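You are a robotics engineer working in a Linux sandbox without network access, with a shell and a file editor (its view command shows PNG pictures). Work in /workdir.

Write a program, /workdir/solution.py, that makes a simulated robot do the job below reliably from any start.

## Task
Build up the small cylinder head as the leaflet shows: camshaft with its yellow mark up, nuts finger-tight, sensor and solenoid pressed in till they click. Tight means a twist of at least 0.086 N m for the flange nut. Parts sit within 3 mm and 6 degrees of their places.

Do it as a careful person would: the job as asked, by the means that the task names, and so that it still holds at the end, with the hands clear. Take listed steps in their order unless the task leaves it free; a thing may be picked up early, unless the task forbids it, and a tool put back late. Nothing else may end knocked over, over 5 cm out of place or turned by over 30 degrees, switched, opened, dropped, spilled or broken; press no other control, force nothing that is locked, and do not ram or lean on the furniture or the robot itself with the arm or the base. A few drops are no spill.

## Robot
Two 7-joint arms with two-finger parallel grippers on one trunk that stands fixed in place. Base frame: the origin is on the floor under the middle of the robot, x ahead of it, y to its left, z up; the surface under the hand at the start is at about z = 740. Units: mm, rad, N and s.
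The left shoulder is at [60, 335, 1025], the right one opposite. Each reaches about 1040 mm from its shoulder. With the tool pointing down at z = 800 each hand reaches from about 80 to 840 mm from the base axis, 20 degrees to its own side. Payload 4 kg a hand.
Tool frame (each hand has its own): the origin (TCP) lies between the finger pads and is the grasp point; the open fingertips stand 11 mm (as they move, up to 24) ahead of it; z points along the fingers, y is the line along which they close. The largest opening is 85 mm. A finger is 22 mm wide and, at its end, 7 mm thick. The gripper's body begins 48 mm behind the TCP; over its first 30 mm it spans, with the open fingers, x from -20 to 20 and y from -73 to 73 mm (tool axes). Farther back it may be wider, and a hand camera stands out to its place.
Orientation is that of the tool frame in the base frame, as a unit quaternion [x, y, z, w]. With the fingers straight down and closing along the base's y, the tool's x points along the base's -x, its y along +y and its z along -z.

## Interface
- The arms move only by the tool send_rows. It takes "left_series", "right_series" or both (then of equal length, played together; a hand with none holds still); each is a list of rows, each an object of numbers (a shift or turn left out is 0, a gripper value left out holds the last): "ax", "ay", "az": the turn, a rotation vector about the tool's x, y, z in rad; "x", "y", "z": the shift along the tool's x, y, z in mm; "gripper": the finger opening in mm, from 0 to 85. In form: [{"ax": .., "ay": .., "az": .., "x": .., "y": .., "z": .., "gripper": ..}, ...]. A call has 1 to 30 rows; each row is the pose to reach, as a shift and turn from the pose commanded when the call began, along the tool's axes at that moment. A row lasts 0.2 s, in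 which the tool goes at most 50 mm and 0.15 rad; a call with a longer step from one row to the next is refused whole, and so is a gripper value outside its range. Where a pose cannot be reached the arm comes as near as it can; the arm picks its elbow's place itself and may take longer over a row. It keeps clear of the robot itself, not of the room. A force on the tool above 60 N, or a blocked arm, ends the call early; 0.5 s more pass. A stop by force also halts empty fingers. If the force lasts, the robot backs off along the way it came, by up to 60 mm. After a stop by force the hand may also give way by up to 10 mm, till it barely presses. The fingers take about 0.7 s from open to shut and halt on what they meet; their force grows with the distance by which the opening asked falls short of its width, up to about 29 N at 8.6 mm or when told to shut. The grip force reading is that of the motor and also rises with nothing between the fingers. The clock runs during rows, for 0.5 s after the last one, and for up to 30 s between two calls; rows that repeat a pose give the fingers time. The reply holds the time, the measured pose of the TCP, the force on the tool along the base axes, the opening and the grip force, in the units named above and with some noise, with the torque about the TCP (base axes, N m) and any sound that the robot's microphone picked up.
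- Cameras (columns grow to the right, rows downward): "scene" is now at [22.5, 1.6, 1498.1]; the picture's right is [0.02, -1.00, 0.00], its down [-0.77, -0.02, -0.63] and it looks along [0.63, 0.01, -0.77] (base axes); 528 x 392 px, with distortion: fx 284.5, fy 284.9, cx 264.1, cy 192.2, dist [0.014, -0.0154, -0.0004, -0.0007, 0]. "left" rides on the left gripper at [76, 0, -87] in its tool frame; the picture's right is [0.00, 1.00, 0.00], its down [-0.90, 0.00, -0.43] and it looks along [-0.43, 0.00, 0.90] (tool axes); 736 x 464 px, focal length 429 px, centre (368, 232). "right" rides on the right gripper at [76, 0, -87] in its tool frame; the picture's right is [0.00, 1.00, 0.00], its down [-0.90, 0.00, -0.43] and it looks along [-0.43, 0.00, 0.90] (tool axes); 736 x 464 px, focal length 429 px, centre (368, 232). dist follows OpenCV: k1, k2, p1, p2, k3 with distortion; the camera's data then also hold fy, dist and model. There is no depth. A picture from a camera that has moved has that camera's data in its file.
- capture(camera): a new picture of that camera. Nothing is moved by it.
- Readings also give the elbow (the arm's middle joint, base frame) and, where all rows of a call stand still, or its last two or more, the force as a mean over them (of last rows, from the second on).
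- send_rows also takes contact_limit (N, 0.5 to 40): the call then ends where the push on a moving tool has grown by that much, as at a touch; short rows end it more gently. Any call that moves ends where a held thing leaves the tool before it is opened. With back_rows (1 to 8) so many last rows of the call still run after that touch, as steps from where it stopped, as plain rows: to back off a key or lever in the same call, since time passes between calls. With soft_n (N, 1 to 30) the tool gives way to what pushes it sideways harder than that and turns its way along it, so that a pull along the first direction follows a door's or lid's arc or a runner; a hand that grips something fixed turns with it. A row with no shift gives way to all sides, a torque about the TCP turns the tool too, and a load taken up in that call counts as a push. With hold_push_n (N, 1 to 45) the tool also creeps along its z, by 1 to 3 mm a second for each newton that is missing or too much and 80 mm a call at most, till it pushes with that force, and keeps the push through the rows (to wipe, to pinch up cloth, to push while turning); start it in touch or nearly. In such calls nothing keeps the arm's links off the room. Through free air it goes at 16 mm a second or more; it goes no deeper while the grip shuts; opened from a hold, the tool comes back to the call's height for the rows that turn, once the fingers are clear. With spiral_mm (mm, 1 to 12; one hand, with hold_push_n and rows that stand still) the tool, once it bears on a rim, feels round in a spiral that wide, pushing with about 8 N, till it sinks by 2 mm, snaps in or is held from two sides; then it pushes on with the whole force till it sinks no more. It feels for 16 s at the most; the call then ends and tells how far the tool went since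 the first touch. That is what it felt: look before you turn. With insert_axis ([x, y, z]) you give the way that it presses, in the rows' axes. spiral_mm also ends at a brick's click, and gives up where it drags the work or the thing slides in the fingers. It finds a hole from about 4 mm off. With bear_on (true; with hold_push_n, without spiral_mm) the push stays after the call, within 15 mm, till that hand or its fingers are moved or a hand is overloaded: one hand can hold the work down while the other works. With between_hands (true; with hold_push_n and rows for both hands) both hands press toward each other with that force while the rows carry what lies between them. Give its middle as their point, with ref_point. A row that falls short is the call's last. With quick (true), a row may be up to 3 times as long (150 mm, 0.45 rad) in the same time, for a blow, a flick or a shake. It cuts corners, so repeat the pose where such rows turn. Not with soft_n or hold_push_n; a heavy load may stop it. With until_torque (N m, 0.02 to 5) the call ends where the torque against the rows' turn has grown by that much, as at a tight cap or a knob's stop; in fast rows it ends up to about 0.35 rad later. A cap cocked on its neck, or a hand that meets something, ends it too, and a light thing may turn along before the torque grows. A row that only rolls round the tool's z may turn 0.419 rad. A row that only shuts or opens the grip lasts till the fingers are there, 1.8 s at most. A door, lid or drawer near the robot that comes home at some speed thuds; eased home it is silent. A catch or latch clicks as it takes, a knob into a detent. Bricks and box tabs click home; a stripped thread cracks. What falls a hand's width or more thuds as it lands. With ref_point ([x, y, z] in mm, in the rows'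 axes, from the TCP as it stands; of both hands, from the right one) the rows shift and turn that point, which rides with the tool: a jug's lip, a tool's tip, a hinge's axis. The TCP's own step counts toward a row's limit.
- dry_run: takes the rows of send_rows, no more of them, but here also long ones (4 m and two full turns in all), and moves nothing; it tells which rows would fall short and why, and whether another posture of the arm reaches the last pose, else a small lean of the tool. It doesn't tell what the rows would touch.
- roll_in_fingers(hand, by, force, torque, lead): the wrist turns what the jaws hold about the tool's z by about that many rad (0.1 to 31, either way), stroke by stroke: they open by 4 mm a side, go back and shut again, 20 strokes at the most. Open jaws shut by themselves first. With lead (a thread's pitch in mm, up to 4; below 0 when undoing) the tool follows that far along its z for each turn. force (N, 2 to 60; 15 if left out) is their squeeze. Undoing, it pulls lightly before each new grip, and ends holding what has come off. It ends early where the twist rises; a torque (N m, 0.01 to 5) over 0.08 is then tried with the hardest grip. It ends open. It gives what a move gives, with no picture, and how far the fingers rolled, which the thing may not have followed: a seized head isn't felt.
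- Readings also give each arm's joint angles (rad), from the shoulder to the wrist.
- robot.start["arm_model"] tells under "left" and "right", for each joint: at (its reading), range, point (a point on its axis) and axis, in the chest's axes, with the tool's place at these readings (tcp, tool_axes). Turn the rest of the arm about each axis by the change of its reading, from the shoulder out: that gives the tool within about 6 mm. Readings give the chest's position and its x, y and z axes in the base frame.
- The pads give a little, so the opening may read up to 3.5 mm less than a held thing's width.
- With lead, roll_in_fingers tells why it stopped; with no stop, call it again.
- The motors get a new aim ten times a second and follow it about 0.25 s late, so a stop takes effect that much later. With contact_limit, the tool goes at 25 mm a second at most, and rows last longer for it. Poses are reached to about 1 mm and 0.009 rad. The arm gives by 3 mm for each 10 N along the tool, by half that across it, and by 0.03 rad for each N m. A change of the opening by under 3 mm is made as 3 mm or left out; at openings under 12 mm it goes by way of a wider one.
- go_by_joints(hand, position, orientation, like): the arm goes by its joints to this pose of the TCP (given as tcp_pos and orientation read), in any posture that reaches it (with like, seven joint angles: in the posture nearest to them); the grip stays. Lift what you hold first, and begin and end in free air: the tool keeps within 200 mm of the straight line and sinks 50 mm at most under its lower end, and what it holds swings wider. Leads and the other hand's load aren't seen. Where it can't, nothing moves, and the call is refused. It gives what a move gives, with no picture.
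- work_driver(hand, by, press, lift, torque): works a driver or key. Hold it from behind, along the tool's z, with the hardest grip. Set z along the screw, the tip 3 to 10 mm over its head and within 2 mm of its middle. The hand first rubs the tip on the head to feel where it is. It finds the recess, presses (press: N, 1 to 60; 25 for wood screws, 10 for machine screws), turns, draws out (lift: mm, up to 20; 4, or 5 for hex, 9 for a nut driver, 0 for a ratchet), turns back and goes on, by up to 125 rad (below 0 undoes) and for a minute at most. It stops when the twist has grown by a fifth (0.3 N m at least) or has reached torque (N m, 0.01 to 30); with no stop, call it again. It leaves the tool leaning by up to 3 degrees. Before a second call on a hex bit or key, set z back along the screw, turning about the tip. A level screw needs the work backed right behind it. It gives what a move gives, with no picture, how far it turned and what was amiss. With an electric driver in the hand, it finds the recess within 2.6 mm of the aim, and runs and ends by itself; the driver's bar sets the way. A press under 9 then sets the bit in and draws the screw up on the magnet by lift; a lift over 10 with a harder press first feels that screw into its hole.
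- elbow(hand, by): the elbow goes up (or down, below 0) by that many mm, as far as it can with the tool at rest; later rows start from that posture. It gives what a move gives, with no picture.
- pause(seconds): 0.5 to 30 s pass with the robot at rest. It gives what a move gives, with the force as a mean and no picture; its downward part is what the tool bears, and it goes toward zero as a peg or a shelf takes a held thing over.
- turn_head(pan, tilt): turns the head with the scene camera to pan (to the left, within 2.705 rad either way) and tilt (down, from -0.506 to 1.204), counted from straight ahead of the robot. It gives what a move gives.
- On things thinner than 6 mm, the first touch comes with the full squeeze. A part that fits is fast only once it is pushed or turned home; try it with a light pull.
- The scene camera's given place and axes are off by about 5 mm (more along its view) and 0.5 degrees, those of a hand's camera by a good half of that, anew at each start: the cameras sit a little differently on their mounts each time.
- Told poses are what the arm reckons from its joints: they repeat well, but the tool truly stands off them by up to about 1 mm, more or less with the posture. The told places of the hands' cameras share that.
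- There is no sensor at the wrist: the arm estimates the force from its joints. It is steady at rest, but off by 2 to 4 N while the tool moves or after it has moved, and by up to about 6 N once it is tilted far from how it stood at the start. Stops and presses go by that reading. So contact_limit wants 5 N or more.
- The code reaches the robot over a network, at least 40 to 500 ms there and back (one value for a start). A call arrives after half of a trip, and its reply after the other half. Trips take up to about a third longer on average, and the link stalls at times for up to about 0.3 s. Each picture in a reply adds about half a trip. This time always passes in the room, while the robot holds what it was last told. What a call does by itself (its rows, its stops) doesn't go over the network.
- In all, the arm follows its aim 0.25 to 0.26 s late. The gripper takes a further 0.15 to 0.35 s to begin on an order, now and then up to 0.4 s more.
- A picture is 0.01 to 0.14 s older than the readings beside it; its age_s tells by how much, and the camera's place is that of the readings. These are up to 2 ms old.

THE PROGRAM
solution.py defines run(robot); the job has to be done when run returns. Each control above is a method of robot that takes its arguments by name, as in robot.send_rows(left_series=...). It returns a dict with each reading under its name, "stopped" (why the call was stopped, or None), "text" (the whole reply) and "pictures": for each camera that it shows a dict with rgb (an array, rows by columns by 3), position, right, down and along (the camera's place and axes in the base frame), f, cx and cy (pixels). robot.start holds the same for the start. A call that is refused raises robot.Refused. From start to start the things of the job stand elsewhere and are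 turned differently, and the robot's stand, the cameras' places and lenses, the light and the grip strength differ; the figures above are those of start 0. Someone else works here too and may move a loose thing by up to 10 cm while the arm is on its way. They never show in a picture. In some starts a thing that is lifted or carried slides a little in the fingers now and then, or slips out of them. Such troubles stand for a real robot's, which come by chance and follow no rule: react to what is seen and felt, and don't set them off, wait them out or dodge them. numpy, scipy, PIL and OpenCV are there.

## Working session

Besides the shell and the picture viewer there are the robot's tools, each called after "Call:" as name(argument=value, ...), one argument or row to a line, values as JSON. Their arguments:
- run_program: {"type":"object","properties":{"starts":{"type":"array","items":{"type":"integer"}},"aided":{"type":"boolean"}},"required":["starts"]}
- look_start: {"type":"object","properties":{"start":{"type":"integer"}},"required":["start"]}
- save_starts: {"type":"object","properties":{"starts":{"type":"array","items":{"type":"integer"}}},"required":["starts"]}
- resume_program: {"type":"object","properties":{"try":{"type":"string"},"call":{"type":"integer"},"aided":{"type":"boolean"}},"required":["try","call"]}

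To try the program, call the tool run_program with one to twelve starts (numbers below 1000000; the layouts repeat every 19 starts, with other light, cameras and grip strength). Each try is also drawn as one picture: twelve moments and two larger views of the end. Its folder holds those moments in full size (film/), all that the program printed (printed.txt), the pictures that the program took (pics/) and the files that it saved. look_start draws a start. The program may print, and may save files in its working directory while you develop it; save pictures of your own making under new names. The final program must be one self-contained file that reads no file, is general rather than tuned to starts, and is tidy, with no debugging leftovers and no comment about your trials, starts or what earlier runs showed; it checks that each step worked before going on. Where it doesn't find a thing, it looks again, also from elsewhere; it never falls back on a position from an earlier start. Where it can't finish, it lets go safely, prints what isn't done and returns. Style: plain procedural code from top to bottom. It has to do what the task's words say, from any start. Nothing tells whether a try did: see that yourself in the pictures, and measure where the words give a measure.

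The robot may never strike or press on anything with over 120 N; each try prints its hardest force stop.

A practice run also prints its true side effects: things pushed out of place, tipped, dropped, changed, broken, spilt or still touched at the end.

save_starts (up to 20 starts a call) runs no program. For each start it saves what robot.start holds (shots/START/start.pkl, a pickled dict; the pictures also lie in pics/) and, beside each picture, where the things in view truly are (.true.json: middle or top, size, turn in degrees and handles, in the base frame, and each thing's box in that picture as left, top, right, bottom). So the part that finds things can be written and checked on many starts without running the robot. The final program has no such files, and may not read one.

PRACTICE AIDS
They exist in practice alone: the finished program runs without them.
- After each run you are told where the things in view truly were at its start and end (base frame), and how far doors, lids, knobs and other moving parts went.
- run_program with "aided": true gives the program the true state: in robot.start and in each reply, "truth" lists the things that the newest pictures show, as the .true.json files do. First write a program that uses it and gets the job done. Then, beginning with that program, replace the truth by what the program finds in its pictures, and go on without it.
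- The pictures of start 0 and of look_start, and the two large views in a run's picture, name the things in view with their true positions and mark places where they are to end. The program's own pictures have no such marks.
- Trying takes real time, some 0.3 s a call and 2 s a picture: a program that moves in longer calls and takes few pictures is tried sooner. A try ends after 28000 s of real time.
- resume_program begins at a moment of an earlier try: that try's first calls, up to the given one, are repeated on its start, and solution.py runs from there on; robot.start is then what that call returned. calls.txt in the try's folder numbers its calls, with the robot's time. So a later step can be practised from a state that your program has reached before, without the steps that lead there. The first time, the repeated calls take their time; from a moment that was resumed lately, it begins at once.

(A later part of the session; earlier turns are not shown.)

View /tmp/a.png

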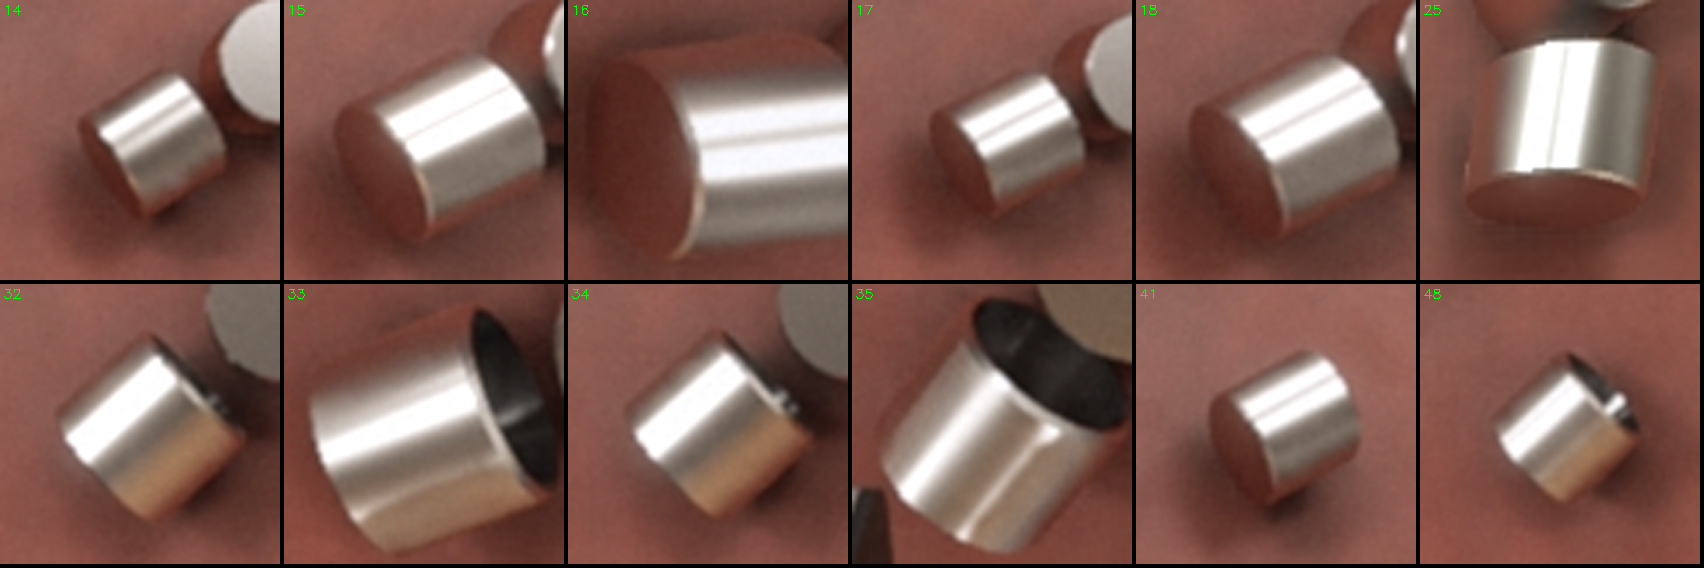

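```bash
cd /workdir/dev; wc -l *.py; cat s1_shapes.py
```

```text
   39 base0.py
   44 base1.py
   71 bundle.py
   20 devlib.py
   23 ex1.py
   21 ex2.py
    8 ex3.py
   27 ex4.py
   29 ex5.py
   20 fit_fing.py
   20 fit_head.py
   27 fit_head2.py
   45 fit_parts.py
    9 mont.py
   39 off.py
  207 s1_shapes.py
  266 s2_sight.py
  182 s3_find.py
  159 s4_motion.py
  180 s5_plan.py
   87 s6_look.py
  274 s7_handle.py
   51 s8_main.py
  113 tools.py
 1961 total
"""Builds up the small cylinder head: tappets, camshaft, caps, nuts, solenoid and sensor.

Every thing is found by laying its drawn edges over the hand cameras' pictures. Each part is
measured again in the fingers, set into its place by feel and then checked by sight.
Poses are 4 x 4 matrices in the base frame; lengths are in mm, angles in rad.
"""
from functools import cache

import cv2
import numpy as np
from numpy import pi
from numpy.linalg import inv, norm
from scipy.spatial.transform import Rotation

# ---------------------------------------------------------------- poses

TABLE = 740.0
HANDS = ("left", "right")


def shift(x=0.0, y=0.0, z=0.0):
    pose = np.eye(4)
    pose[:3, 3] = x, y, z
    return pose


def turn(x=0.0, y=0.0, z=0.0):
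    pose = np.eye(4)
    pose[:3, :3] = Rotation.from_rotvec([x, y, z]).as_matrix()
    return pose


def apply(pose, points):
    return np.asarray(points, float) @ pose[:3, :3].T + pose[:3, 3]


def pointing(point, yaw, tilt=0.0, roll=0.0):
    """Tool pose with the fingers down and the camera looking towards yaw; tilt leans them that way."""
    return shift(*point) @ turn(z=yaw) @ turn(y=-tilt) @ turn(x=roll) @ turn(y=pi)


def angles_of(pose):
    yaw, pitch, roll = Rotation.from_matrix((pose @ turn(y=pi))[:3, :3]).as_euler("ZYX")
    return np.array([yaw, -pitch, roll])


def heading(vector):
    return np.arctan2(vector[1], vector[0])


def wrap(angle):
    return (angle + pi) % (2 * pi) - pi


def angle_between(a, b):
    return np.arccos(np.clip(a @ b / norm(a) / norm(b), -1, 1))


def cross(a, b):
    return np.array([a[1] * b[2] - a[2] * b[1], a[2] * b[0] - a[0] * b[2], a[0] * b[1] - a[1] * b[0]])


# ---------------------------------------------------------------- shapes of the things
# A shape has solids (upright rods and blocks), the edges that show in a picture, and the rods
# whose side outlines show.

def rod(z0, z1, radius, x=0.0, y=0.0):
    return {"round": True, "middle": np.array([x, y, (z0 + z1) / 2]),
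            "half": np.array([radius, radius, (z1 - z0) / 2])}


def block(x0, x1, y0, y1, z0, z1):
    low, high = np.array([x0, y0, z0], float), np.array([x1, y1, z1], float)
    return {"round": False, "middle": (low + high) / 2, "half": np.abs(high - low) / 2}


def ring(z, radius, x=0.0, y=0.0, pitch=1.5):
    a = np.linspace(0, 2 * pi, max(16, int(2 * pi * radius / pitch)), endpoint=False) + 0.03
    return np.stack([x + radius * np.cos(a), y + radius * np.sin(a), z + 0 * a, -np.sin(a), np.cos(a), 0 * a], 1)


def line(a, b, pitch=1.5):
    a, b = np.array(a, float), np.array(b, float)
    count = max(2, int(norm(b - a) / pitch))
    points = a + (b - a) * (np.arange(count)[:, None] + 0.5) / count
    return np.hstack([points, np.tile((b - a) / norm(b - a), (count, 1))])


def chain(corners, pitch=1.5):
    return np.vstack([line(a, b, pitch) for a, b in zip(corners, corners[1:])])


def rectangle(x0, x1, y0, y1, z, pitch=1.5):
    return chain([(x0, y0, z), (x1, y0, z), (x1, y1, z), (x0, y1, z), (x0, y0, z)], pitch)


def shape(solids, edges, outlined=()):
    return {"solids": list(solids), "edges": np.vstack(edges), "outlined": list(outlined)}


def stepped(steps, more_solids=(), more_edges=(), pitch=1.5):
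    """A turned part from its steps (from, to, radius)."""
    rods = [rod(*step) for step in steps]
    rings = [ring(z, radius, pitch=pitch) for z0, z1, radius in steps for z in (z0, z1)]
    return shape(rods + list(more_solids), rings + list(more_edges), rods)


def plug_shape(length):
    return stepped([(1.15, 15.45, 8.26), (15.45, 17.55, 8.44), (17.55, 23, 8.26), (23, 26, 12.42),
                    (26, length - 12, 11.35), (length - 11, length, 7.35)],
                   [rod(0, 2, 6.9), rod(26, length - 11, 10.4)], [ring(0, 6.9), ring(length - 11, 10.4, pitch=3)])


# The head's frame: x along the camshaft, towards the sensor's corner; z up from the table.
CAM_Y, CAM_Z, CAP_TOP, STUD_TOP, BORE_TOP, PORT_TOP = 14.0, 99.0, 119.0, 127.0, 72.0, 84.0
BORES = [(x, CAM_Y) for x in (-81, -29, 29, 81)]
SADDLES = [(x, CAM_Y) for x in (-55, 55)]
STUDS = [(x, y + side) for x, y in SADDLES for side in (-24, 24)]
PORTS = {"solenoid": (-5, -43), "sensor": (88, -43)}
BOLT_HOLES = [(90, 48), (0, 48), (-90, 48), (40, -43), (-88, -43)]
PLUG_LENGTH = {"solenoid": 68.0, "sensor": 56.0}

SHAPES = {
    "head": shape(
        [block(-112, 112, -66, 66, 0, 59), block(-116, 116, -66, 70, 0, 50)]
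        + [block(-112, 112, 60 * s, 66 * s, 59, 63) for s in (-1, 1)]
        + [block(106 * s, 112 * s, -66, 66, 59, 63) for s in (-1, 1)]
        + [rod(59, 70.5, 18.4, x, y) for x, y in BORES]
        + [rod(59, 82.6, 12.7, x, y) for x, y in PORTS.values()]
        + [block(x - 9, x + 9, y - 33, y + 33, 59, CAM_Z) for x, y in SADDLES]
        + [rod(CAM_Z, STUD_TOP, 3.9, x, y) for x, y in STUDS],
        [rectangle(-111.9, 111.9, -65.9, 65.9, 63, 4)]
        + [ring(60, radius, x, y) for x, y in BOLT_HOLES for radius in (5.05, 9)]
        + [ring(z, radius, x, y, 3) for x, y in BORES for z, radius in ((71.7, 18.45), (70.5, 15.15))]
        + [ring(z, radius, x, y, 2) for x, y in PORTS.values() for z, radius in ((83.7, 12.7), (82.6, 8.55))]
        + [rectangle(x - 9.1, x + 9.1, y + 12.1 * s, y + 33.1 * s, CAM_Z, 4) for x, y in SADDLES for s in (-1, 1)]
        + [ring(STUD_TOP, 2.8, x, y) for x, y in STUDS]),
    "tappet": stepped([(0.9, 22.9, 15)], [rod(0, 24, 14.2)], [ring(24, 14.2, pitch=1)], pitch=2),
    # The camshaft's z runs along it, away from the flange; its x points to the yellow mark.
    "camshaft": stepped(
        [(-129.5, -118, 20.8), (-118, -87, 11.5), (-68.8, -66, 15.5), (-66, -44, 11.9), (-44, -41.2, 15.5),
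         (-23, 23, 11.5), (46.4, 63.6, 11.9), (87, 99.7, 11.5)],
        [rod(-118, 99, 11.4)] + [rod(z - 6, z + 6, 16) for z in (-81, -29, 29, 81)]
        + [rod(z - 6, z + 6, 10, y=y) for z, y in ((-81, -12.5), (-29, 12.5), (29, -12.5), (81, 12.5))],
        [ring(z + side, 16, pitch=2.5) for z in (-81, -29, 29, 81) for side in (-6.1, 6.1)], pitch=2.5),
    "cap": shape(
        [block(-9, 9, -24, 24, 0, 19.6)] + [rod(0, 19.4, 9.1, y=y) for y in (-24, 24)],
        [ring(z, radius, y=y, pitch=1.2) for y in (-24, 24) for z, radius in ((20, 4.38), (19.3, 9.1), (0, 4.38), (0, 9.1))]
        + [line([x, -15, 19.6], [x, 15, 19.6], 1.2) for x in (-9.07, 9.07)]
        + [chain([(x, 12 * np.cos(a), 12 * np.sin(a)) for a in np.linspace(0, pi, 13)]) for x in (-9.07, 9.07)]),
    "nut": shape([rod(0, 0.4, 8.48), rod(0, 12, 6.6)],
                 [ring(12, 4.2, pitch=0.8), ring(0, 4.2, pitch=0.8), ring(0.2, 8.48, pitch=1),
                  chain([(7.6 * np.cos(a), 7.6 * np.sin(a), 12) for a in np.arange(7) * pi / 3], 0.9),
                  chain([(7.6 * np.cos(a), 7.6 * np.sin(a), 2.1) for a in np.arange(7) * pi / 3], 0.9)]),
    "solenoid": plug_shape(PLUG_LENGTH["solenoid"]),
    "sensor": plug_shape(PLUG_LENGTH["sensor"]),
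    "stand": shape([block(-60, 60, -25, 25, 0, 6)] + [rod(6, 31, 12.6, x) for x in (-35, 35)],
                   [rectangle(-60, 60, -25, 25, 6, 3)] + [ring(31, r, x) for x in (-35, 35) for r in (9, 12.6)]),
    "rest": shape([block(-85, 85, -35, 35, 0, 8)]
                  + [block(x - 6, x + 6, y - 6, y + 6, 8, 46) for x in (-55, 55) for y in (-24, 24)],
                  [rectangle(-85, 85, -35, 35, 8, 3)]),
    # The leaflet's frame lies in the middle of its lower edge; it leans back towards its y.
    "leaflet": shape(
        [block(-210, 210, y, 254, 0, 1.08 * y) for y in range(2, 203, 5)],
        [line([-210, 0, 2], [210, 0, 2], 4)] + [line([x, 0, 2], [x, 202, 218], 4) for x in (-210, 210)]),
}


def fingertip(gap):
    """How far the fingertips stand ahead of the TCP at this opening."""
    return np.sqrt(57.5 ** 2 - (gap / 2 - 5.5) ** 2) - 33.1


def gripper_solids(gap):
    tip = fingertip(gap)
    solids = [block(-20, 20, -42, 42, -100, -48), rod(-300, -100, 40), block(60, 101, -17, 17, -120, -80),
              block(35, 70, -8, 8, -130, -103), block(-56, -30, -17, 17, -123, -84),
              block(35, 82, -47, 47, -166, -143)]
    for side in (-1, 1):
        inner = side * gap / 2
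        solids += [block(-11, 11, inner, inner + side * 7, tip - 38, tip),
                   block(-8, 8, inner, inner + side * 13.5, tip - 38, tip - 6),
                   block(-14, 14, inner, inner + side * 33, tip - 60, tip - 42),
                   block(-19, 19, inner, inner + side * 17, tip - 60, tip - 36),
                   block(-19, 19, side * min(gap / 2, 10), side * (62 + gap / 6), -96, tip - 60)]
    return solids


def finger_shape(gap):
    tip, edges = fingertip(gap), []
    for side in (-1, 1):
        y = side * gap / 2
        edges += [line([-6, y, tip], [5, y, tip], 0.6), line([-10.9, y, tip - 6], [-10.9, y, tip - 30], 1),
                  line([10.9, y + side * 6.7, tip - 5], [10.9, y + side * 6.7, tip - 12], 0.7),
                  line([9.6, y + side * 1.5, tip - 1.3], [9.6, y + side * 5.7, tip - 1.3], 0.4)]
    return shape([], edges)


def corners_of(solid):
    """Points whose hull is the solid."""
    if solid["round"]:
        around = [(np.cos(a), np.sin(a)) for a in np.arange(12) * pi / 6]
    else:
        around = [(-1, -1), (-1, 1), (1, 1), (1, -1)]
    return solid["middle"] + solid["half"] * np.array([(x, y, z) for x, y in around for z in (-1, 1)])
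```

```bash
cd /workdir/dev; cat s0*.py 2>/dev/null; cat s2_sight.py; cat s3_find.py
```

```text
# ---------------------------------------------------------------- what the program knows

CAMERA_LEAN = np.arctan2(0.4289, 0.9033)
CAMERA_IN_TOOL = shift(76, 0, -87) @ turn(y=-CAMERA_LEAN) @ turn(z=pi / 2)

STATE = {"robot": None, "reply": None, "dropped at": None}
ARMS = {hand: {"shoulder": np.array([60.0, 335.0 * side, 1025.0]), "side": side,
               "camera": CAMERA_IN_TOOL, "mount": np.eye(4), "held": None, "in_hand": None} for hand, side in zip(HANDS, (1, -1))}
THINGS = []  # each has a kind, a pose (None while it is held) and, once it is in the head, a seat
TABLE_GRID = np.stack(np.meshgrid(np.arange(150.0, 1050, 10), np.arange(-700.0, 700, 10), TABLE), -1)[:, :, 0]
BARE = np.zeros(TABLE_GRID.shape[:2], bool)  # where the table was last seen bare


def of_kind(kind):
    return [thing for thing in THINGS if thing["kind"] == kind]


def the(kind):
    return next(iter(of_kind(kind)), None)


def tool_pose(hand):
    pose = shift(*STATE["reply"][hand + "_tcp_pos"])
    pose[:3, :3] = Rotation.from_quat(STATE["reply"][hand + "_orientation"]).as_matrix()
    return pose


def finger_gap(hand):
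    return STATE["reply"][hand + "_finger_gap"]


# ---------------------------------------------------------------- pictures

def told_place(picture):
    told = shift(*picture["position"])
    told[:3, :3] = Rotation.from_matrix(np.stack([picture[k] for k in ("right", "down", "along")], 1)).as_matrix()
    return told


def shot_from(picture, hand, gap):
    """A hand camera's picture with all that is needed to measure in it."""
    told = told_place(picture)
    colours = np.asarray(picture["rgb"], np.float32)
    shot = {"hand": hand, "gap": gap, "told": told, "tool": told @ inv(ARMS[hand]["camera"]), "f": picture["f"],
            "centre": np.array([picture["cx"], picture["cy"]]), "colours": cv2.GaussianBlur(colours, (0, 0), 0.7)}
    smooth = cv2.GaussianBlur(colours, (0, 0), 1.2)
    shot["slopes"] = np.stack([cv2.Sobel(smooth, -1, 1, 0), cv2.Sobel(smooth, -1, 0, 1)], 2) / 8
    covered = silhouette(shot, gripper_solids(gap), shot["tool"])
    if ARMS[hand]["held"]:
        covered |= silhouette(shot, SHAPES[ARMS[hand]["held"]["kind"]]["solids"], shot["tool"] @ ARMS[hand]["in_hand"])
    shot["covered"] = cv2.dilate(covered, np.ones((7, 7), np.uint8))
    return shot


def take_shot(hand):
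    reply = STATE["robot"].capture(camera=hand)
    dev_shot(hand, reply)  # dev
    return shot_from(reply["pictures"][hand], hand, finger_gap(hand))


def camera_of(shot):
    return shot["told"] @ ARMS[shot["hand"]]["mount"]


def project(shot, points):
    local = apply(inv(camera_of(shot)), points)
    return local[..., :2] / np.maximum(local[..., 2:], 5.0) * shot["f"] + shot["centre"]


def on_level(shot, pixels, z):
    """The points at height z that these pixels show."""
    camera = camera_of(shot)
    flat = (np.asarray(pixels, float) - shot["centre"]) / shot["f"]
    rays = flat @ camera[:3, :2].T + camera[:3, 2]
    return camera[:3, 3] + rays * (z - camera[2, 3]) / np.minimum(rays[..., 2:], -1e-3)


def silhouette(shot, solids, pose):
    mask = np.zeros(shot["colours"].shape[:2], np.uint8)
    for solid in solids:
        points = apply(pose, corners_of(solid))
        if apply(inv(camera_of(shot)), points)[:, 2].min() > 10:
            cv2.fillConvexPoly(mask, cv2.convexHull(np.round(project(shot, points)).astype(np.int32)), 1)
    return mask


def hidden(points, eye, solids):
    """Which points have one of the solids between them and the eye."""
    rays = eye - points
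    rays[np.abs(rays) < 1e-6] = 1e-6
    result = np.zeros(len(points), bool)
    for solid in solids:
        start, half = points - solid["middle"], solid["half"] - 0.25
        a, b = (-half - start) / rays, (half - start) / rays
        enter, leave = np.minimum(a, b), np.maximum(a, b)
        if solid["round"]:
            speed, along = (rays[:, :2] ** 2).sum(1), (start[:, :2] * rays[:, :2]).sum(1)
            root = np.sqrt(np.maximum(along ** 2 - speed * ((start[:, :2] ** 2).sum(1) - half[0] ** 2), 0))
            enter[:, 0], leave[:, 0] = (-along - root) / speed, (-along + root) / speed
        result |= np.maximum(enter.max(1), 0) < np.minimum(leave.min(1), 1)
    return result


def visible_edges(form, pose, shot, others=None):
    """The shape's edges that should show. Without others, it lies in the fingers and nothing covers it."""
    eye = camera_of(shot)[:3, 3]
    local_eye, edges = apply(inv(pose), eye), [form["edges"]]
    for solid in form["outlined"]:
        towards, (radius, _, half) = (local_eye - solid["middle"])[:2], solid["half"]
        for side in (-1, 1):
            a = heading(towards) + side * np.arccos(min(1, radius / norm(towards)))
            point = solid["middle"] + [radius * np.cos(a), radius * np.sin(a), 0]
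            edges.append(line(point - [0, 0, half], point + [0, 0, half]))
    edges = np.vstack(edges)
    points = apply(pose, edges[:, :3])
    pixels = project(shot, points)
    rows, columns = shot["covered"].shape
    shown = (pixels > 4).all(1) & (pixels < [columns - 5, rows - 5]).all(1)
    shown &= ~hidden(edges[:, :3], local_eye, form["solids"])
    if others is not None:
        shown &= sample(shot["covered"], pixels) == 0
        for thing in others:
            back = inv(thing["pose"])
            shown[shown] = ~hidden(apply(back, points[shown]), apply(back, eye), SHAPES[thing["kind"]]["solids"])
    return edges[shown]


def sample(image, pixels):
    pixels = np.clip(np.round(pixels), 0, [image.shape[1] - 1, image.shape[0] - 1]).astype(int)
    return image[pixels[..., 1], pixels[..., 0]]


def in_picture(edges, pose, shot):
    """Edge points in the camera's frame, their pixels and the edges' normals there."""
    local = inv(camera_of(shot)) @ pose
    points, tangents = apply(local, edges[:, :3]), edges[:, 3:] @ local[:3, :3].T
    flat = points[:, :2] / points[:, 2:]
    normals = (tangents[:, :2] - flat * tangents[:, 2:])[:, ::-1] * [1, -1]
    return points, flat * shot["f"] + shot["centre"], normals / (norm(normals, axis=1, keepdims=True) + 1e-9)


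def edge_equations(edges, pose, shot, reach):
    """For each edge point: how it moves with a twist in the camera's frame, how far off the
    picture's edge lies (within reach pixels), and how clear that edge is."""
    points, pixels, normals = in_picture(edges, pose, shot)
    steps = np.arange(-reach - 1, reach + 1.01, 0.5)
    profiles = 0
    for aside in (-1, 0, 1):
        at = (pixels + aside * normals[:, ::-1] * [-1, 1])[:, None] + steps[:, None] * normals[:, None]
        profiles = profiles + cv2.remap(shot["colours"], at.astype(np.float32), None, cv2.INTER_LINEAR) / 3
    slope = norm(profiles[:, 2:] - profiles[:, :-2], axis=2) / np.sqrt(3)
    steps, before, here, after = steps[2:-2], slope[:, :-2], slope[:, 1:-1], slope[:, 2:]
    peaks = here * (here >= before) * (here > after) * np.exp(-0.5 * (steps / (0.6 * reach)) ** 2)
    pick = np.arange(len(edges)), peaks.argmax(1)
    a, b, c = before[pick], here[pick], after[pick]
    offsets = steps[pick[1]] + 0.25 * np.clip((a - c) / np.minimum(a - 2 * b + c, -1e-6), -1, 1)
    clarity = np.clip((b - 2) / 12, 0, 1) * (peaks.max(1) > 0)
    depth = points[:, 2:]
    gain = np.hstack([normals, -(normals * points[:, :2]).sum(1, keepdims=True) / depth]) * shot["f"] / depth
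    return np.hstack([gain, np.cross(points, gain)]), offsets, clarity


def robust_step(matrix, offsets, clarity, reach, slack, so_far):
    """The least-squares step that heeds no stray edges and keeps within about the slack."""
    step = np.zeros(len(slack))
    for scale in (reach, reach / 2, reach / 4, reach / 4):
        weights = 0.25 * clarity / (1 + ((offsets - matrix @ step) / max(scale, 0.5)) ** 2)
        step = np.linalg.solve((matrix.T * weights) @ matrix + np.diag(slack ** -2.0),
                               (matrix.T * weights) @ offsets - so_far / slack ** 2)
    return step


def twist_seen(frame, shot):
    """Turns a twist in this frame into one in the camera's frame."""
    local = inv(camera_of(shot)) @ frame
    axes = local[:3, :3]
    return np.block([[axes, np.cross(local[:3, 3], axes.T).T], [np.zeros((3, 3)), axes]])


def twisted(pose, frame, twist):
    return frame @ shift(*twist[:3]) @ turn(*twist[3:]) @ inv(frame) @ pose


def middle_of(form):
    corners = np.vstack([corners_of(solid) for solid in form["solids"]])
    return (corners.min(0) + corners.max(0)) / 2


def fit(form, pose, shot, slack, others=None, axes=np.eye(4), reaches=(4, 3, 2, 2)):
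    """Lays the shape onto the picture. Slack is how far it may shift along and turn about the
    axes. Gives the pose and the share of its edges that the picture bears out."""
    slack, so_far = np.maximum(slack, 1e-5), np.zeros(6)
    for number, reach in enumerate(reaches):
        if number in (0, len(reaches) - 2):
            edges = visible_edges(form, pose, shot, others)
        if len(edges) < 25:
            return pose, 0.0
        frame = axes.copy()
        frame[:3, 3] = apply(pose, middle_of(form))
        matrix, offsets, clarity = edge_equations(edges, pose, shot, reach)
        matrix = matrix @ twist_seen(frame, shot)
        step = robust_step(matrix, offsets, clarity, reach, slack, so_far)
        pose, so_far = twisted(pose, frame, step), so_far + step
    return pose, float(np.mean(clarity * np.exp(-0.5 * ((offsets - matrix @ step) / 0.7) ** 2)))


def best_match(form, pose, moves, shot, others=None):
    """Tries these moves on the shape; gives the pose whose edges the picture shows best, and how well."""
    edges = visible_edges(form, pose, shot, others)
    if len(edges) < 25:
        return pose, 0.0
    edges, poses = edges[::1 + len(edges) // 250], moves @ pose
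    normals = in_picture(edges, pose, shot)[2].astype(np.float32)
    pixels = project(shot, edges[:, :3] @ poses[:, :3, :3].transpose(0, 2, 1) + poses[:, None, :3, 3])
    slopes = np.einsum("snac,na->snc", sample(shot["slopes"], pixels), normals)
    scores = np.minimum(norm(slopes, axis=2) / 20, 1).mean(1)
    return poses[scores.argmax()], float(scores.max())


def shifts(xs, ys, zs):
    """All the shifts by these amounts."""
    amounts = np.stack(np.meshgrid(xs, ys, zs), -1).reshape(-1, 3)
    moves = np.tile(np.eye(4), (len(amounts), 1, 1))
    moves[:, :3, 3] = amounts
    return moves


def slide(form, pose, shot, span, others):
    """Shifts the shape over the table, by up to span mm, to where it matches best."""
    pixel = norm(camera_of(shot)[:3, 3] - apply(pose, middle_of(form))) / shot["f"]
    steps = np.linspace(-span, span, 2 * int(span / pixel / 1.5) + 1)
    return best_match(form, pose, shifts(steps, steps, 0), shot, others)


def calibrate(hand, shots, head):
    """Finds how the camera truly sits on the hand, from views of the head and of the fingers."""
    form, count = SHAPES["head"], len(shots)
    slack = np.r_[[5] * 3, [0.02] * 3, 30, 30, 1, 1e-3, 1e-3, 0.3, [0.3, 0.3, 0.3, 5e-4, 5e-4, 5e-4] * count]
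    so_far = np.zeros(len(slack))
    for number, shot in enumerate(shots):
        pose = max((slide(form, head @ turn(z=a), shot, 17, []) for a in (-0.025, 0, 0.025)), key=lambda f: f[1])[0]
        pose = fit(form, pose, shot, (9, 9, 5, 0.01, 0.01, 0.1), [], reaches=(5, 4, 3, 2))[0]
        off = inv(head) @ pose
        so_far[12 + 6 * number:][:6] = np.r_[off[:3, 3], Rotation.from_matrix(off[:3, :3]).as_rotvec()]
    for attempt, reach in enumerate((3, 3, 4, 3, 2, 2)):
        equations = []
        for number, shot in enumerate(shots):
            own = slice(12 + 6 * number, 18 + 6 * number)
            pose = twisted(head, head, so_far[own])
            matrix, offsets, clarity = edge_equations(visible_edges(form, pose, shot, []), pose, shot, reach)
            rows = np.zeros((len(matrix), len(slack)))
            rows[:, :6] = -matrix
            rows[:, 6:12] = rows[:, own] = matrix @ twist_seen(head, shot)
            equations.append((rows, offsets, clarity))
            if attempt >= 2:
                edges = finger_shape(shot["gap"])["edges"]
                matrix, offsets, clarity = edge_equations(edges, shot["tool"], shot, reach)
                equations.append((np.pad(-matrix, ((0, 0), (0, len(slack) - 6))), offsets, clarity))
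        matrix, offsets, clarity = (np.concatenate(part) for part in zip(*equations))
        step = robust_step(matrix, offsets, clarity, reach, slack, so_far)
        ARMS[hand]["mount"] = ARMS[hand]["mount"] @ shift(*step[:3]) @ turn(*step[3:6])
        head, so_far = twisted(head, head, step[6:12]), so_far + step
    dev("calibrated", hand, so_far[:3], np.degrees(so_far[3:6]), "head", head[:3, 3], np.degrees(heading(head[:3, 0])), "views", so_far[12:].reshape(-1, 6)[:, :3].ravel())  # dev
    return head, float(np.mean(clarity * np.exp(-0.5 * (offsets / 0.7) ** 2)))


# ---------------------------------------------------------------- finding the things

COUNTS = {"head": 1, "leaflet": 1, "stand": 1, "camshaft": 1, "solenoid": 1, "sensor": 1, "cap": 2, "tappet": 4, "nut": 4}
ON_REST = shift(z=45) @ turn(y=pi / 2) @ turn(z=pi)


def outline(length, width, corner, z, offset):
    """Points round a rounded rectangle, offset outwards."""
    points = rectangle(-length / 2, length / 2, -width / 2, width / 2, z, (length + width) / 14)[:, :3]
    core = np.clip(points, [corner - length / 2, corner - width / 2, z], [length / 2 - corner, width / 2 - corner, z])
    return core + (points - core) / norm(points - core, axis=1, keepdims=True) * (corner + offset)


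def lying(kind, pose, length, width, corner, z, turns):
    """One way for a thing to lie: its pose, and the patch that it then covers as seen from above."""
    margin = 2 + width / 16
    return {"kind": kind, "pose": pose, "z": z, "length": length, "width": width, "turns": turns,
            "yaws": [0.0] if length == width else np.arange(0, pi, pi / np.ceil(pi * length / 3 / margin)),
            "inside": np.vstack([outline(length, width, corner, z, -margin),
                                 outline(length - width / 2, width / 2, corner / 2, z, -margin / 2)]),
            "outside": outline(length, width, corner, z, 1 + margin)}


def lying_plug(kind):
    length = PLUG_LENGTH[kind]
    pose = shift(26 - length / 2, 0, 12.42) @ turn(y=pi / 2 + 1.1 / (length - 38)) @ shift(z=-26)
    return lying(kind, pose, length, 22, 11, 12, (0, pi))


def leaning_leaflet():
    def along_edges(margin):
        corners = np.array([(-210, 130), (-210, 0), (210, 0), (210, 130)]) + margin * np.array([(-1, 0), (-1, -1), (1, -1), (1, 0)])
        points = chain([(*corner, 0) for corner in corners], 22)
        return np.stack([points[:, 0], points[:, 1] - 40, 1.08 * np.maximum(points[:, 1], 0)], 1)
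    return {"kind": "leaflet", "pose": shift(y=-40), "z": 43, "length": 200, "width": 150, "turns": (0,),
            "yaws": np.arange(0, 2 * pi, 0.07), "inside": along_edges(-14), "outside": along_edges(14)}


WAYS = [lying("head", np.eye(4), 224, 132, 16, 63, (0, pi)), leaning_leaflet(),
        lying("stand", np.eye(4), 120, 50, 8, 6, (0,)), lying("camshaft", ON_REST, 170, 70, 10, 8, (0, pi)),
        lying_plug("solenoid"), lying_plug("sensor"), lying("cap", turn(z=pi / 2), 66, 18, 9, 19, (0,)),
        lying("tappet", np.eye(4), 30, 30, 15, 24, (0,)), lying("nut", np.eye(4), 17, 17, 8.5, 8, (0,))]


def usual_way(kind):
    return next(way["pose"] for way in WAYS if way["kind"] == kind)


def tints(shot):
    """Maps of what is not the red table, and of how blue, yellow and light it is beside the table."""
    if "thing" not in shot:
        red, green, blue = np.log(shot["colours"] + 12).transpose(2, 0, 1)
        redness = red - 2 * green + blue
        table = redness > min(0.12, np.percentile(redness, 95))
        level = max(0.2, np.median(redness[table]))
        shot["yellow"], shot["light"] = (m - np.median(m[table]) for m in (green - blue, green))
        shot["blue"] = np.clip((blue - red - np.median((blue - red)[table]) - 0.5) / 0.15, 0, 1)
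        shot["thing"] = np.clip((0.62 - redness / level) / 0.35, 0, 1) * (1 - shot["blue"])
        bare = cv2.morphologyEx(np.uint8(redness > 0.5 * level), cv2.MORPH_OPEN, np.ones((9, 9), np.uint8))
        _, labels, sizes, _ = cv2.connectedComponentsWithStats(bare)
        shot["bare"] = bare * (sizes[labels, cv2.CC_STAT_AREA] > 4000)
        shot["table"] = np.zeros_like(bare)
        if shot["bare"].any():
            cv2.fillConvexPoly(shot["table"], cv2.convexHull(cv2.findNonZero(np.uint8(shot["bare"]))), 1)
    return shot


def placed(but=None):
    return [thing for thing in THINGS if thing["pose"] is not None and thing is not but]


def shown_at(shot, points, covered):
    pixels = project(shot, points)
    rows, columns = covered.shape
    return pixels, (pixels > 0).all(-1) & (pixels < [columns, rows]).all(-1) & (sample(covered, pixels) == 0)


def patches(way, shot, covered):
    """Where the picture shows a patch like this one, as poses on the table, the likeliest first."""
    strength = tints(shot)["blue" if way["kind"] == "stand" else "thing"]
    scale = shot["f"] / (camera_of(shot)[2, 3] - TABLE - way["z"])
    stride = max(2, int(scale * (1 + way["width"] / 16)))
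    around = cv2.blur(strength, (1 + int(0.9 * way["width"] * scale),) * 2)
    wider = cv2.blur(strength, (1 + int(2.2 * way["width"] * scale),) * 2)
    rows, columns = np.nonzero(((around > 0.45) & (wider < 0.9) & (shot["table"] > covered))[::stride, ::stride])
    if not len(rows):
        return []
    places = on_level(shot, np.stack([columns, rows], 1) * stride, TABLE + way["z"]) - [0, 0, way["z"]]
    contrasts = []
    for yaw in way["yaws"]:
        means = []
        for points in (way["inside"], way["outside"]):
            pixels, shown = shown_at(shot, places[:, None] + apply(turn(z=yaw), points), covered)
            means.append((sample(strength, pixels) * shown).sum(1) / np.maximum(shown.sum(1), 1))
            means[0] = means[0] * (shown.mean(1) > 0.6)
        contrasts.append(means[0] - means[1])
    best, yaws, found = np.max(contrasts, 0), np.array(way["yaws"])[np.argmax(contrasts, 0)], []
    while best.max() > (0.45 if way["length"] == way["width"] else 0.6) and len(found) < COUNTS[way["kind"]] + 2:
        k = best.argmax()
        found.append((shift(*places[k]) @ turn(z=yaws[k]), best[k]))
        best[norm(places - places[k], axis=1) < way["width"]] = 0
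    return found


def floor_at(point, things):
    """How high a part lies here: on the table, or on the plate of the stand or the rest."""
    for thing in things:
        plate = SHAPES[thing["kind"]]["solids"][0]
        if thing["kind"] in ("stand", "rest") and (np.abs(apply(inv(thing["pose"]), point)) < plate["half"])[:2].all():
            return 2 * plate["half"][2]
    return 0.0


def measure(kind, pose, shot, others, span):
    """Fits a loose thing to the picture, searching by span mm. Gives its pose and how well it fits."""
    form = SHAPES[kind]
    pose = slide(form, pose, shot, span, others)[0]
    tilt = 0.03 if kind in PLUG_LENGTH else 0.003
    turns = (-0.35, 0, 0.35) if kind == "nut" else (0,)
    return max((fit(form, pose @ turn(z=a), shot, (4, 4, 0.7, tilt, tilt, 0.15), others) for a in turns), key=lambda f: f[1])


def has_its_colour(kind, pose, shot):
    if kind not in ("solenoid", "sensor", "cap"):
        return True
    pixels = project(shot, apply(pose, line([0, -12, 20], [0, 12, 20])[:, :3] if kind == "cap" else ring(35, 6)[:, :3]))
    yellow, light = (sample(tints(shot)[name], pixels).mean() for name in ("yellow", "light"))
    return kind == ("solenoid" if yellow > 0.05 else "cap" if light > 0.15 else "sensor")


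def centre_of(thing):
    return apply(thing["pose"], middle_of(SHAPES[thing["kind"]]))


def cover(covered, shot, thing):
    """Marks the thing's pixels as explained, unless other parts may lie on it."""
    if thing["kind"] not in ("stand", "rest"):
        covered |= cv2.dilate(silhouette(shot, SHAPES[thing["kind"]]["solids"], thing["pose"]), None)


def detect(shot, kinds, covered):
    """The loose things of these kinds that the picture shows where it is not yet explained."""
    others, found = [thing for thing in placed() if thing["kind"] in ("head", "leaflet")], []
    for way in (way for way in WAYS if way["kind"] in kinds):
        kind = way["kind"]
        for place, contrast in patches(way, shot, covered):
            if sample(covered, project(shot, place[:3, 3] + [0, 0, way["z"]])):
                continue
            if way["width"] < 40:
                place = shift(z=floor_at(place[:3, 3], found + placed())) @ place
            pose, score = max((measure(kind, place @ turn(z=a) @ way["pose"], shot, others, 3 + way["length"] / 14)
                               for a in way["turns"]), key=lambda f: f[1])
            if score * contrast > (0.3 if way["length"] == way["width"] else 0.22) and has_its_colour(kind, pose, shot):
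                found.append({"kind": kind, "pose": pose, "seat": None, "score": score, "contrast": contrast})
                cover(covered, shot, found[-1])
                if way["pose"] is ON_REST:
                    found.append({"kind": "rest", "pose": pose @ inv(ON_REST), "seat": None, "score": score, "contrast": contrast})
                    covered |= silhouette(shot, SHAPES["rest"]["solids"], found[-1]["pose"])
    return found


def in_view(thing, shot):
    corners = np.vstack([corners_of(solid) for solid in SHAPES[thing["kind"]]["solids"]])
    return shown_at(shot, apply(thing["pose"], corners), shot["covered"])[1].mean() > 0.9


def note_things(shot, kinds):
    """Brings the list of things up to date with a picture from above."""
    stale = [thing for thing in placed() if thing["kind"] in kinds and thing["seat"] is None and in_view(thing, shot)]
    THINGS[:] = [thing for thing in THINGS if not any(thing is old for old in stale)]
    covered = shot["covered"].copy()
    for thing in placed():
        cover(covered, shot, thing)
    for thing in detect(shot, kinds, covered):
        THINGS[:] = [old for old in THINGS if not old["kind"] == thing["kind"] in ("stand", "rest")] + [thing]
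    for thing in stale:
        if not sample(covered, project(shot, centre_of(thing))) and len(of_kind(thing["kind"])) < COUNTS[thing["kind"]]:
            if measure(thing["kind"], thing["pose"], shot, placed(), 3)[1] > 0.5:
                THINGS.append(thing)
    pixels, shown = shown_at(shot, TABLE_GRID, shot["covered"])
    BARE[shown] = sample(tints(shot)["bare"], pixels[shown]) > 0
    dev("   things", *["%s%s%.2f" % (t["kind"][:3], _f(np.round(centre_of(t)[:2])), t["score"]) for t in placed() if t["seat"] is None and t["kind"] in kinds and in_view(t, shot)])  # dev
```

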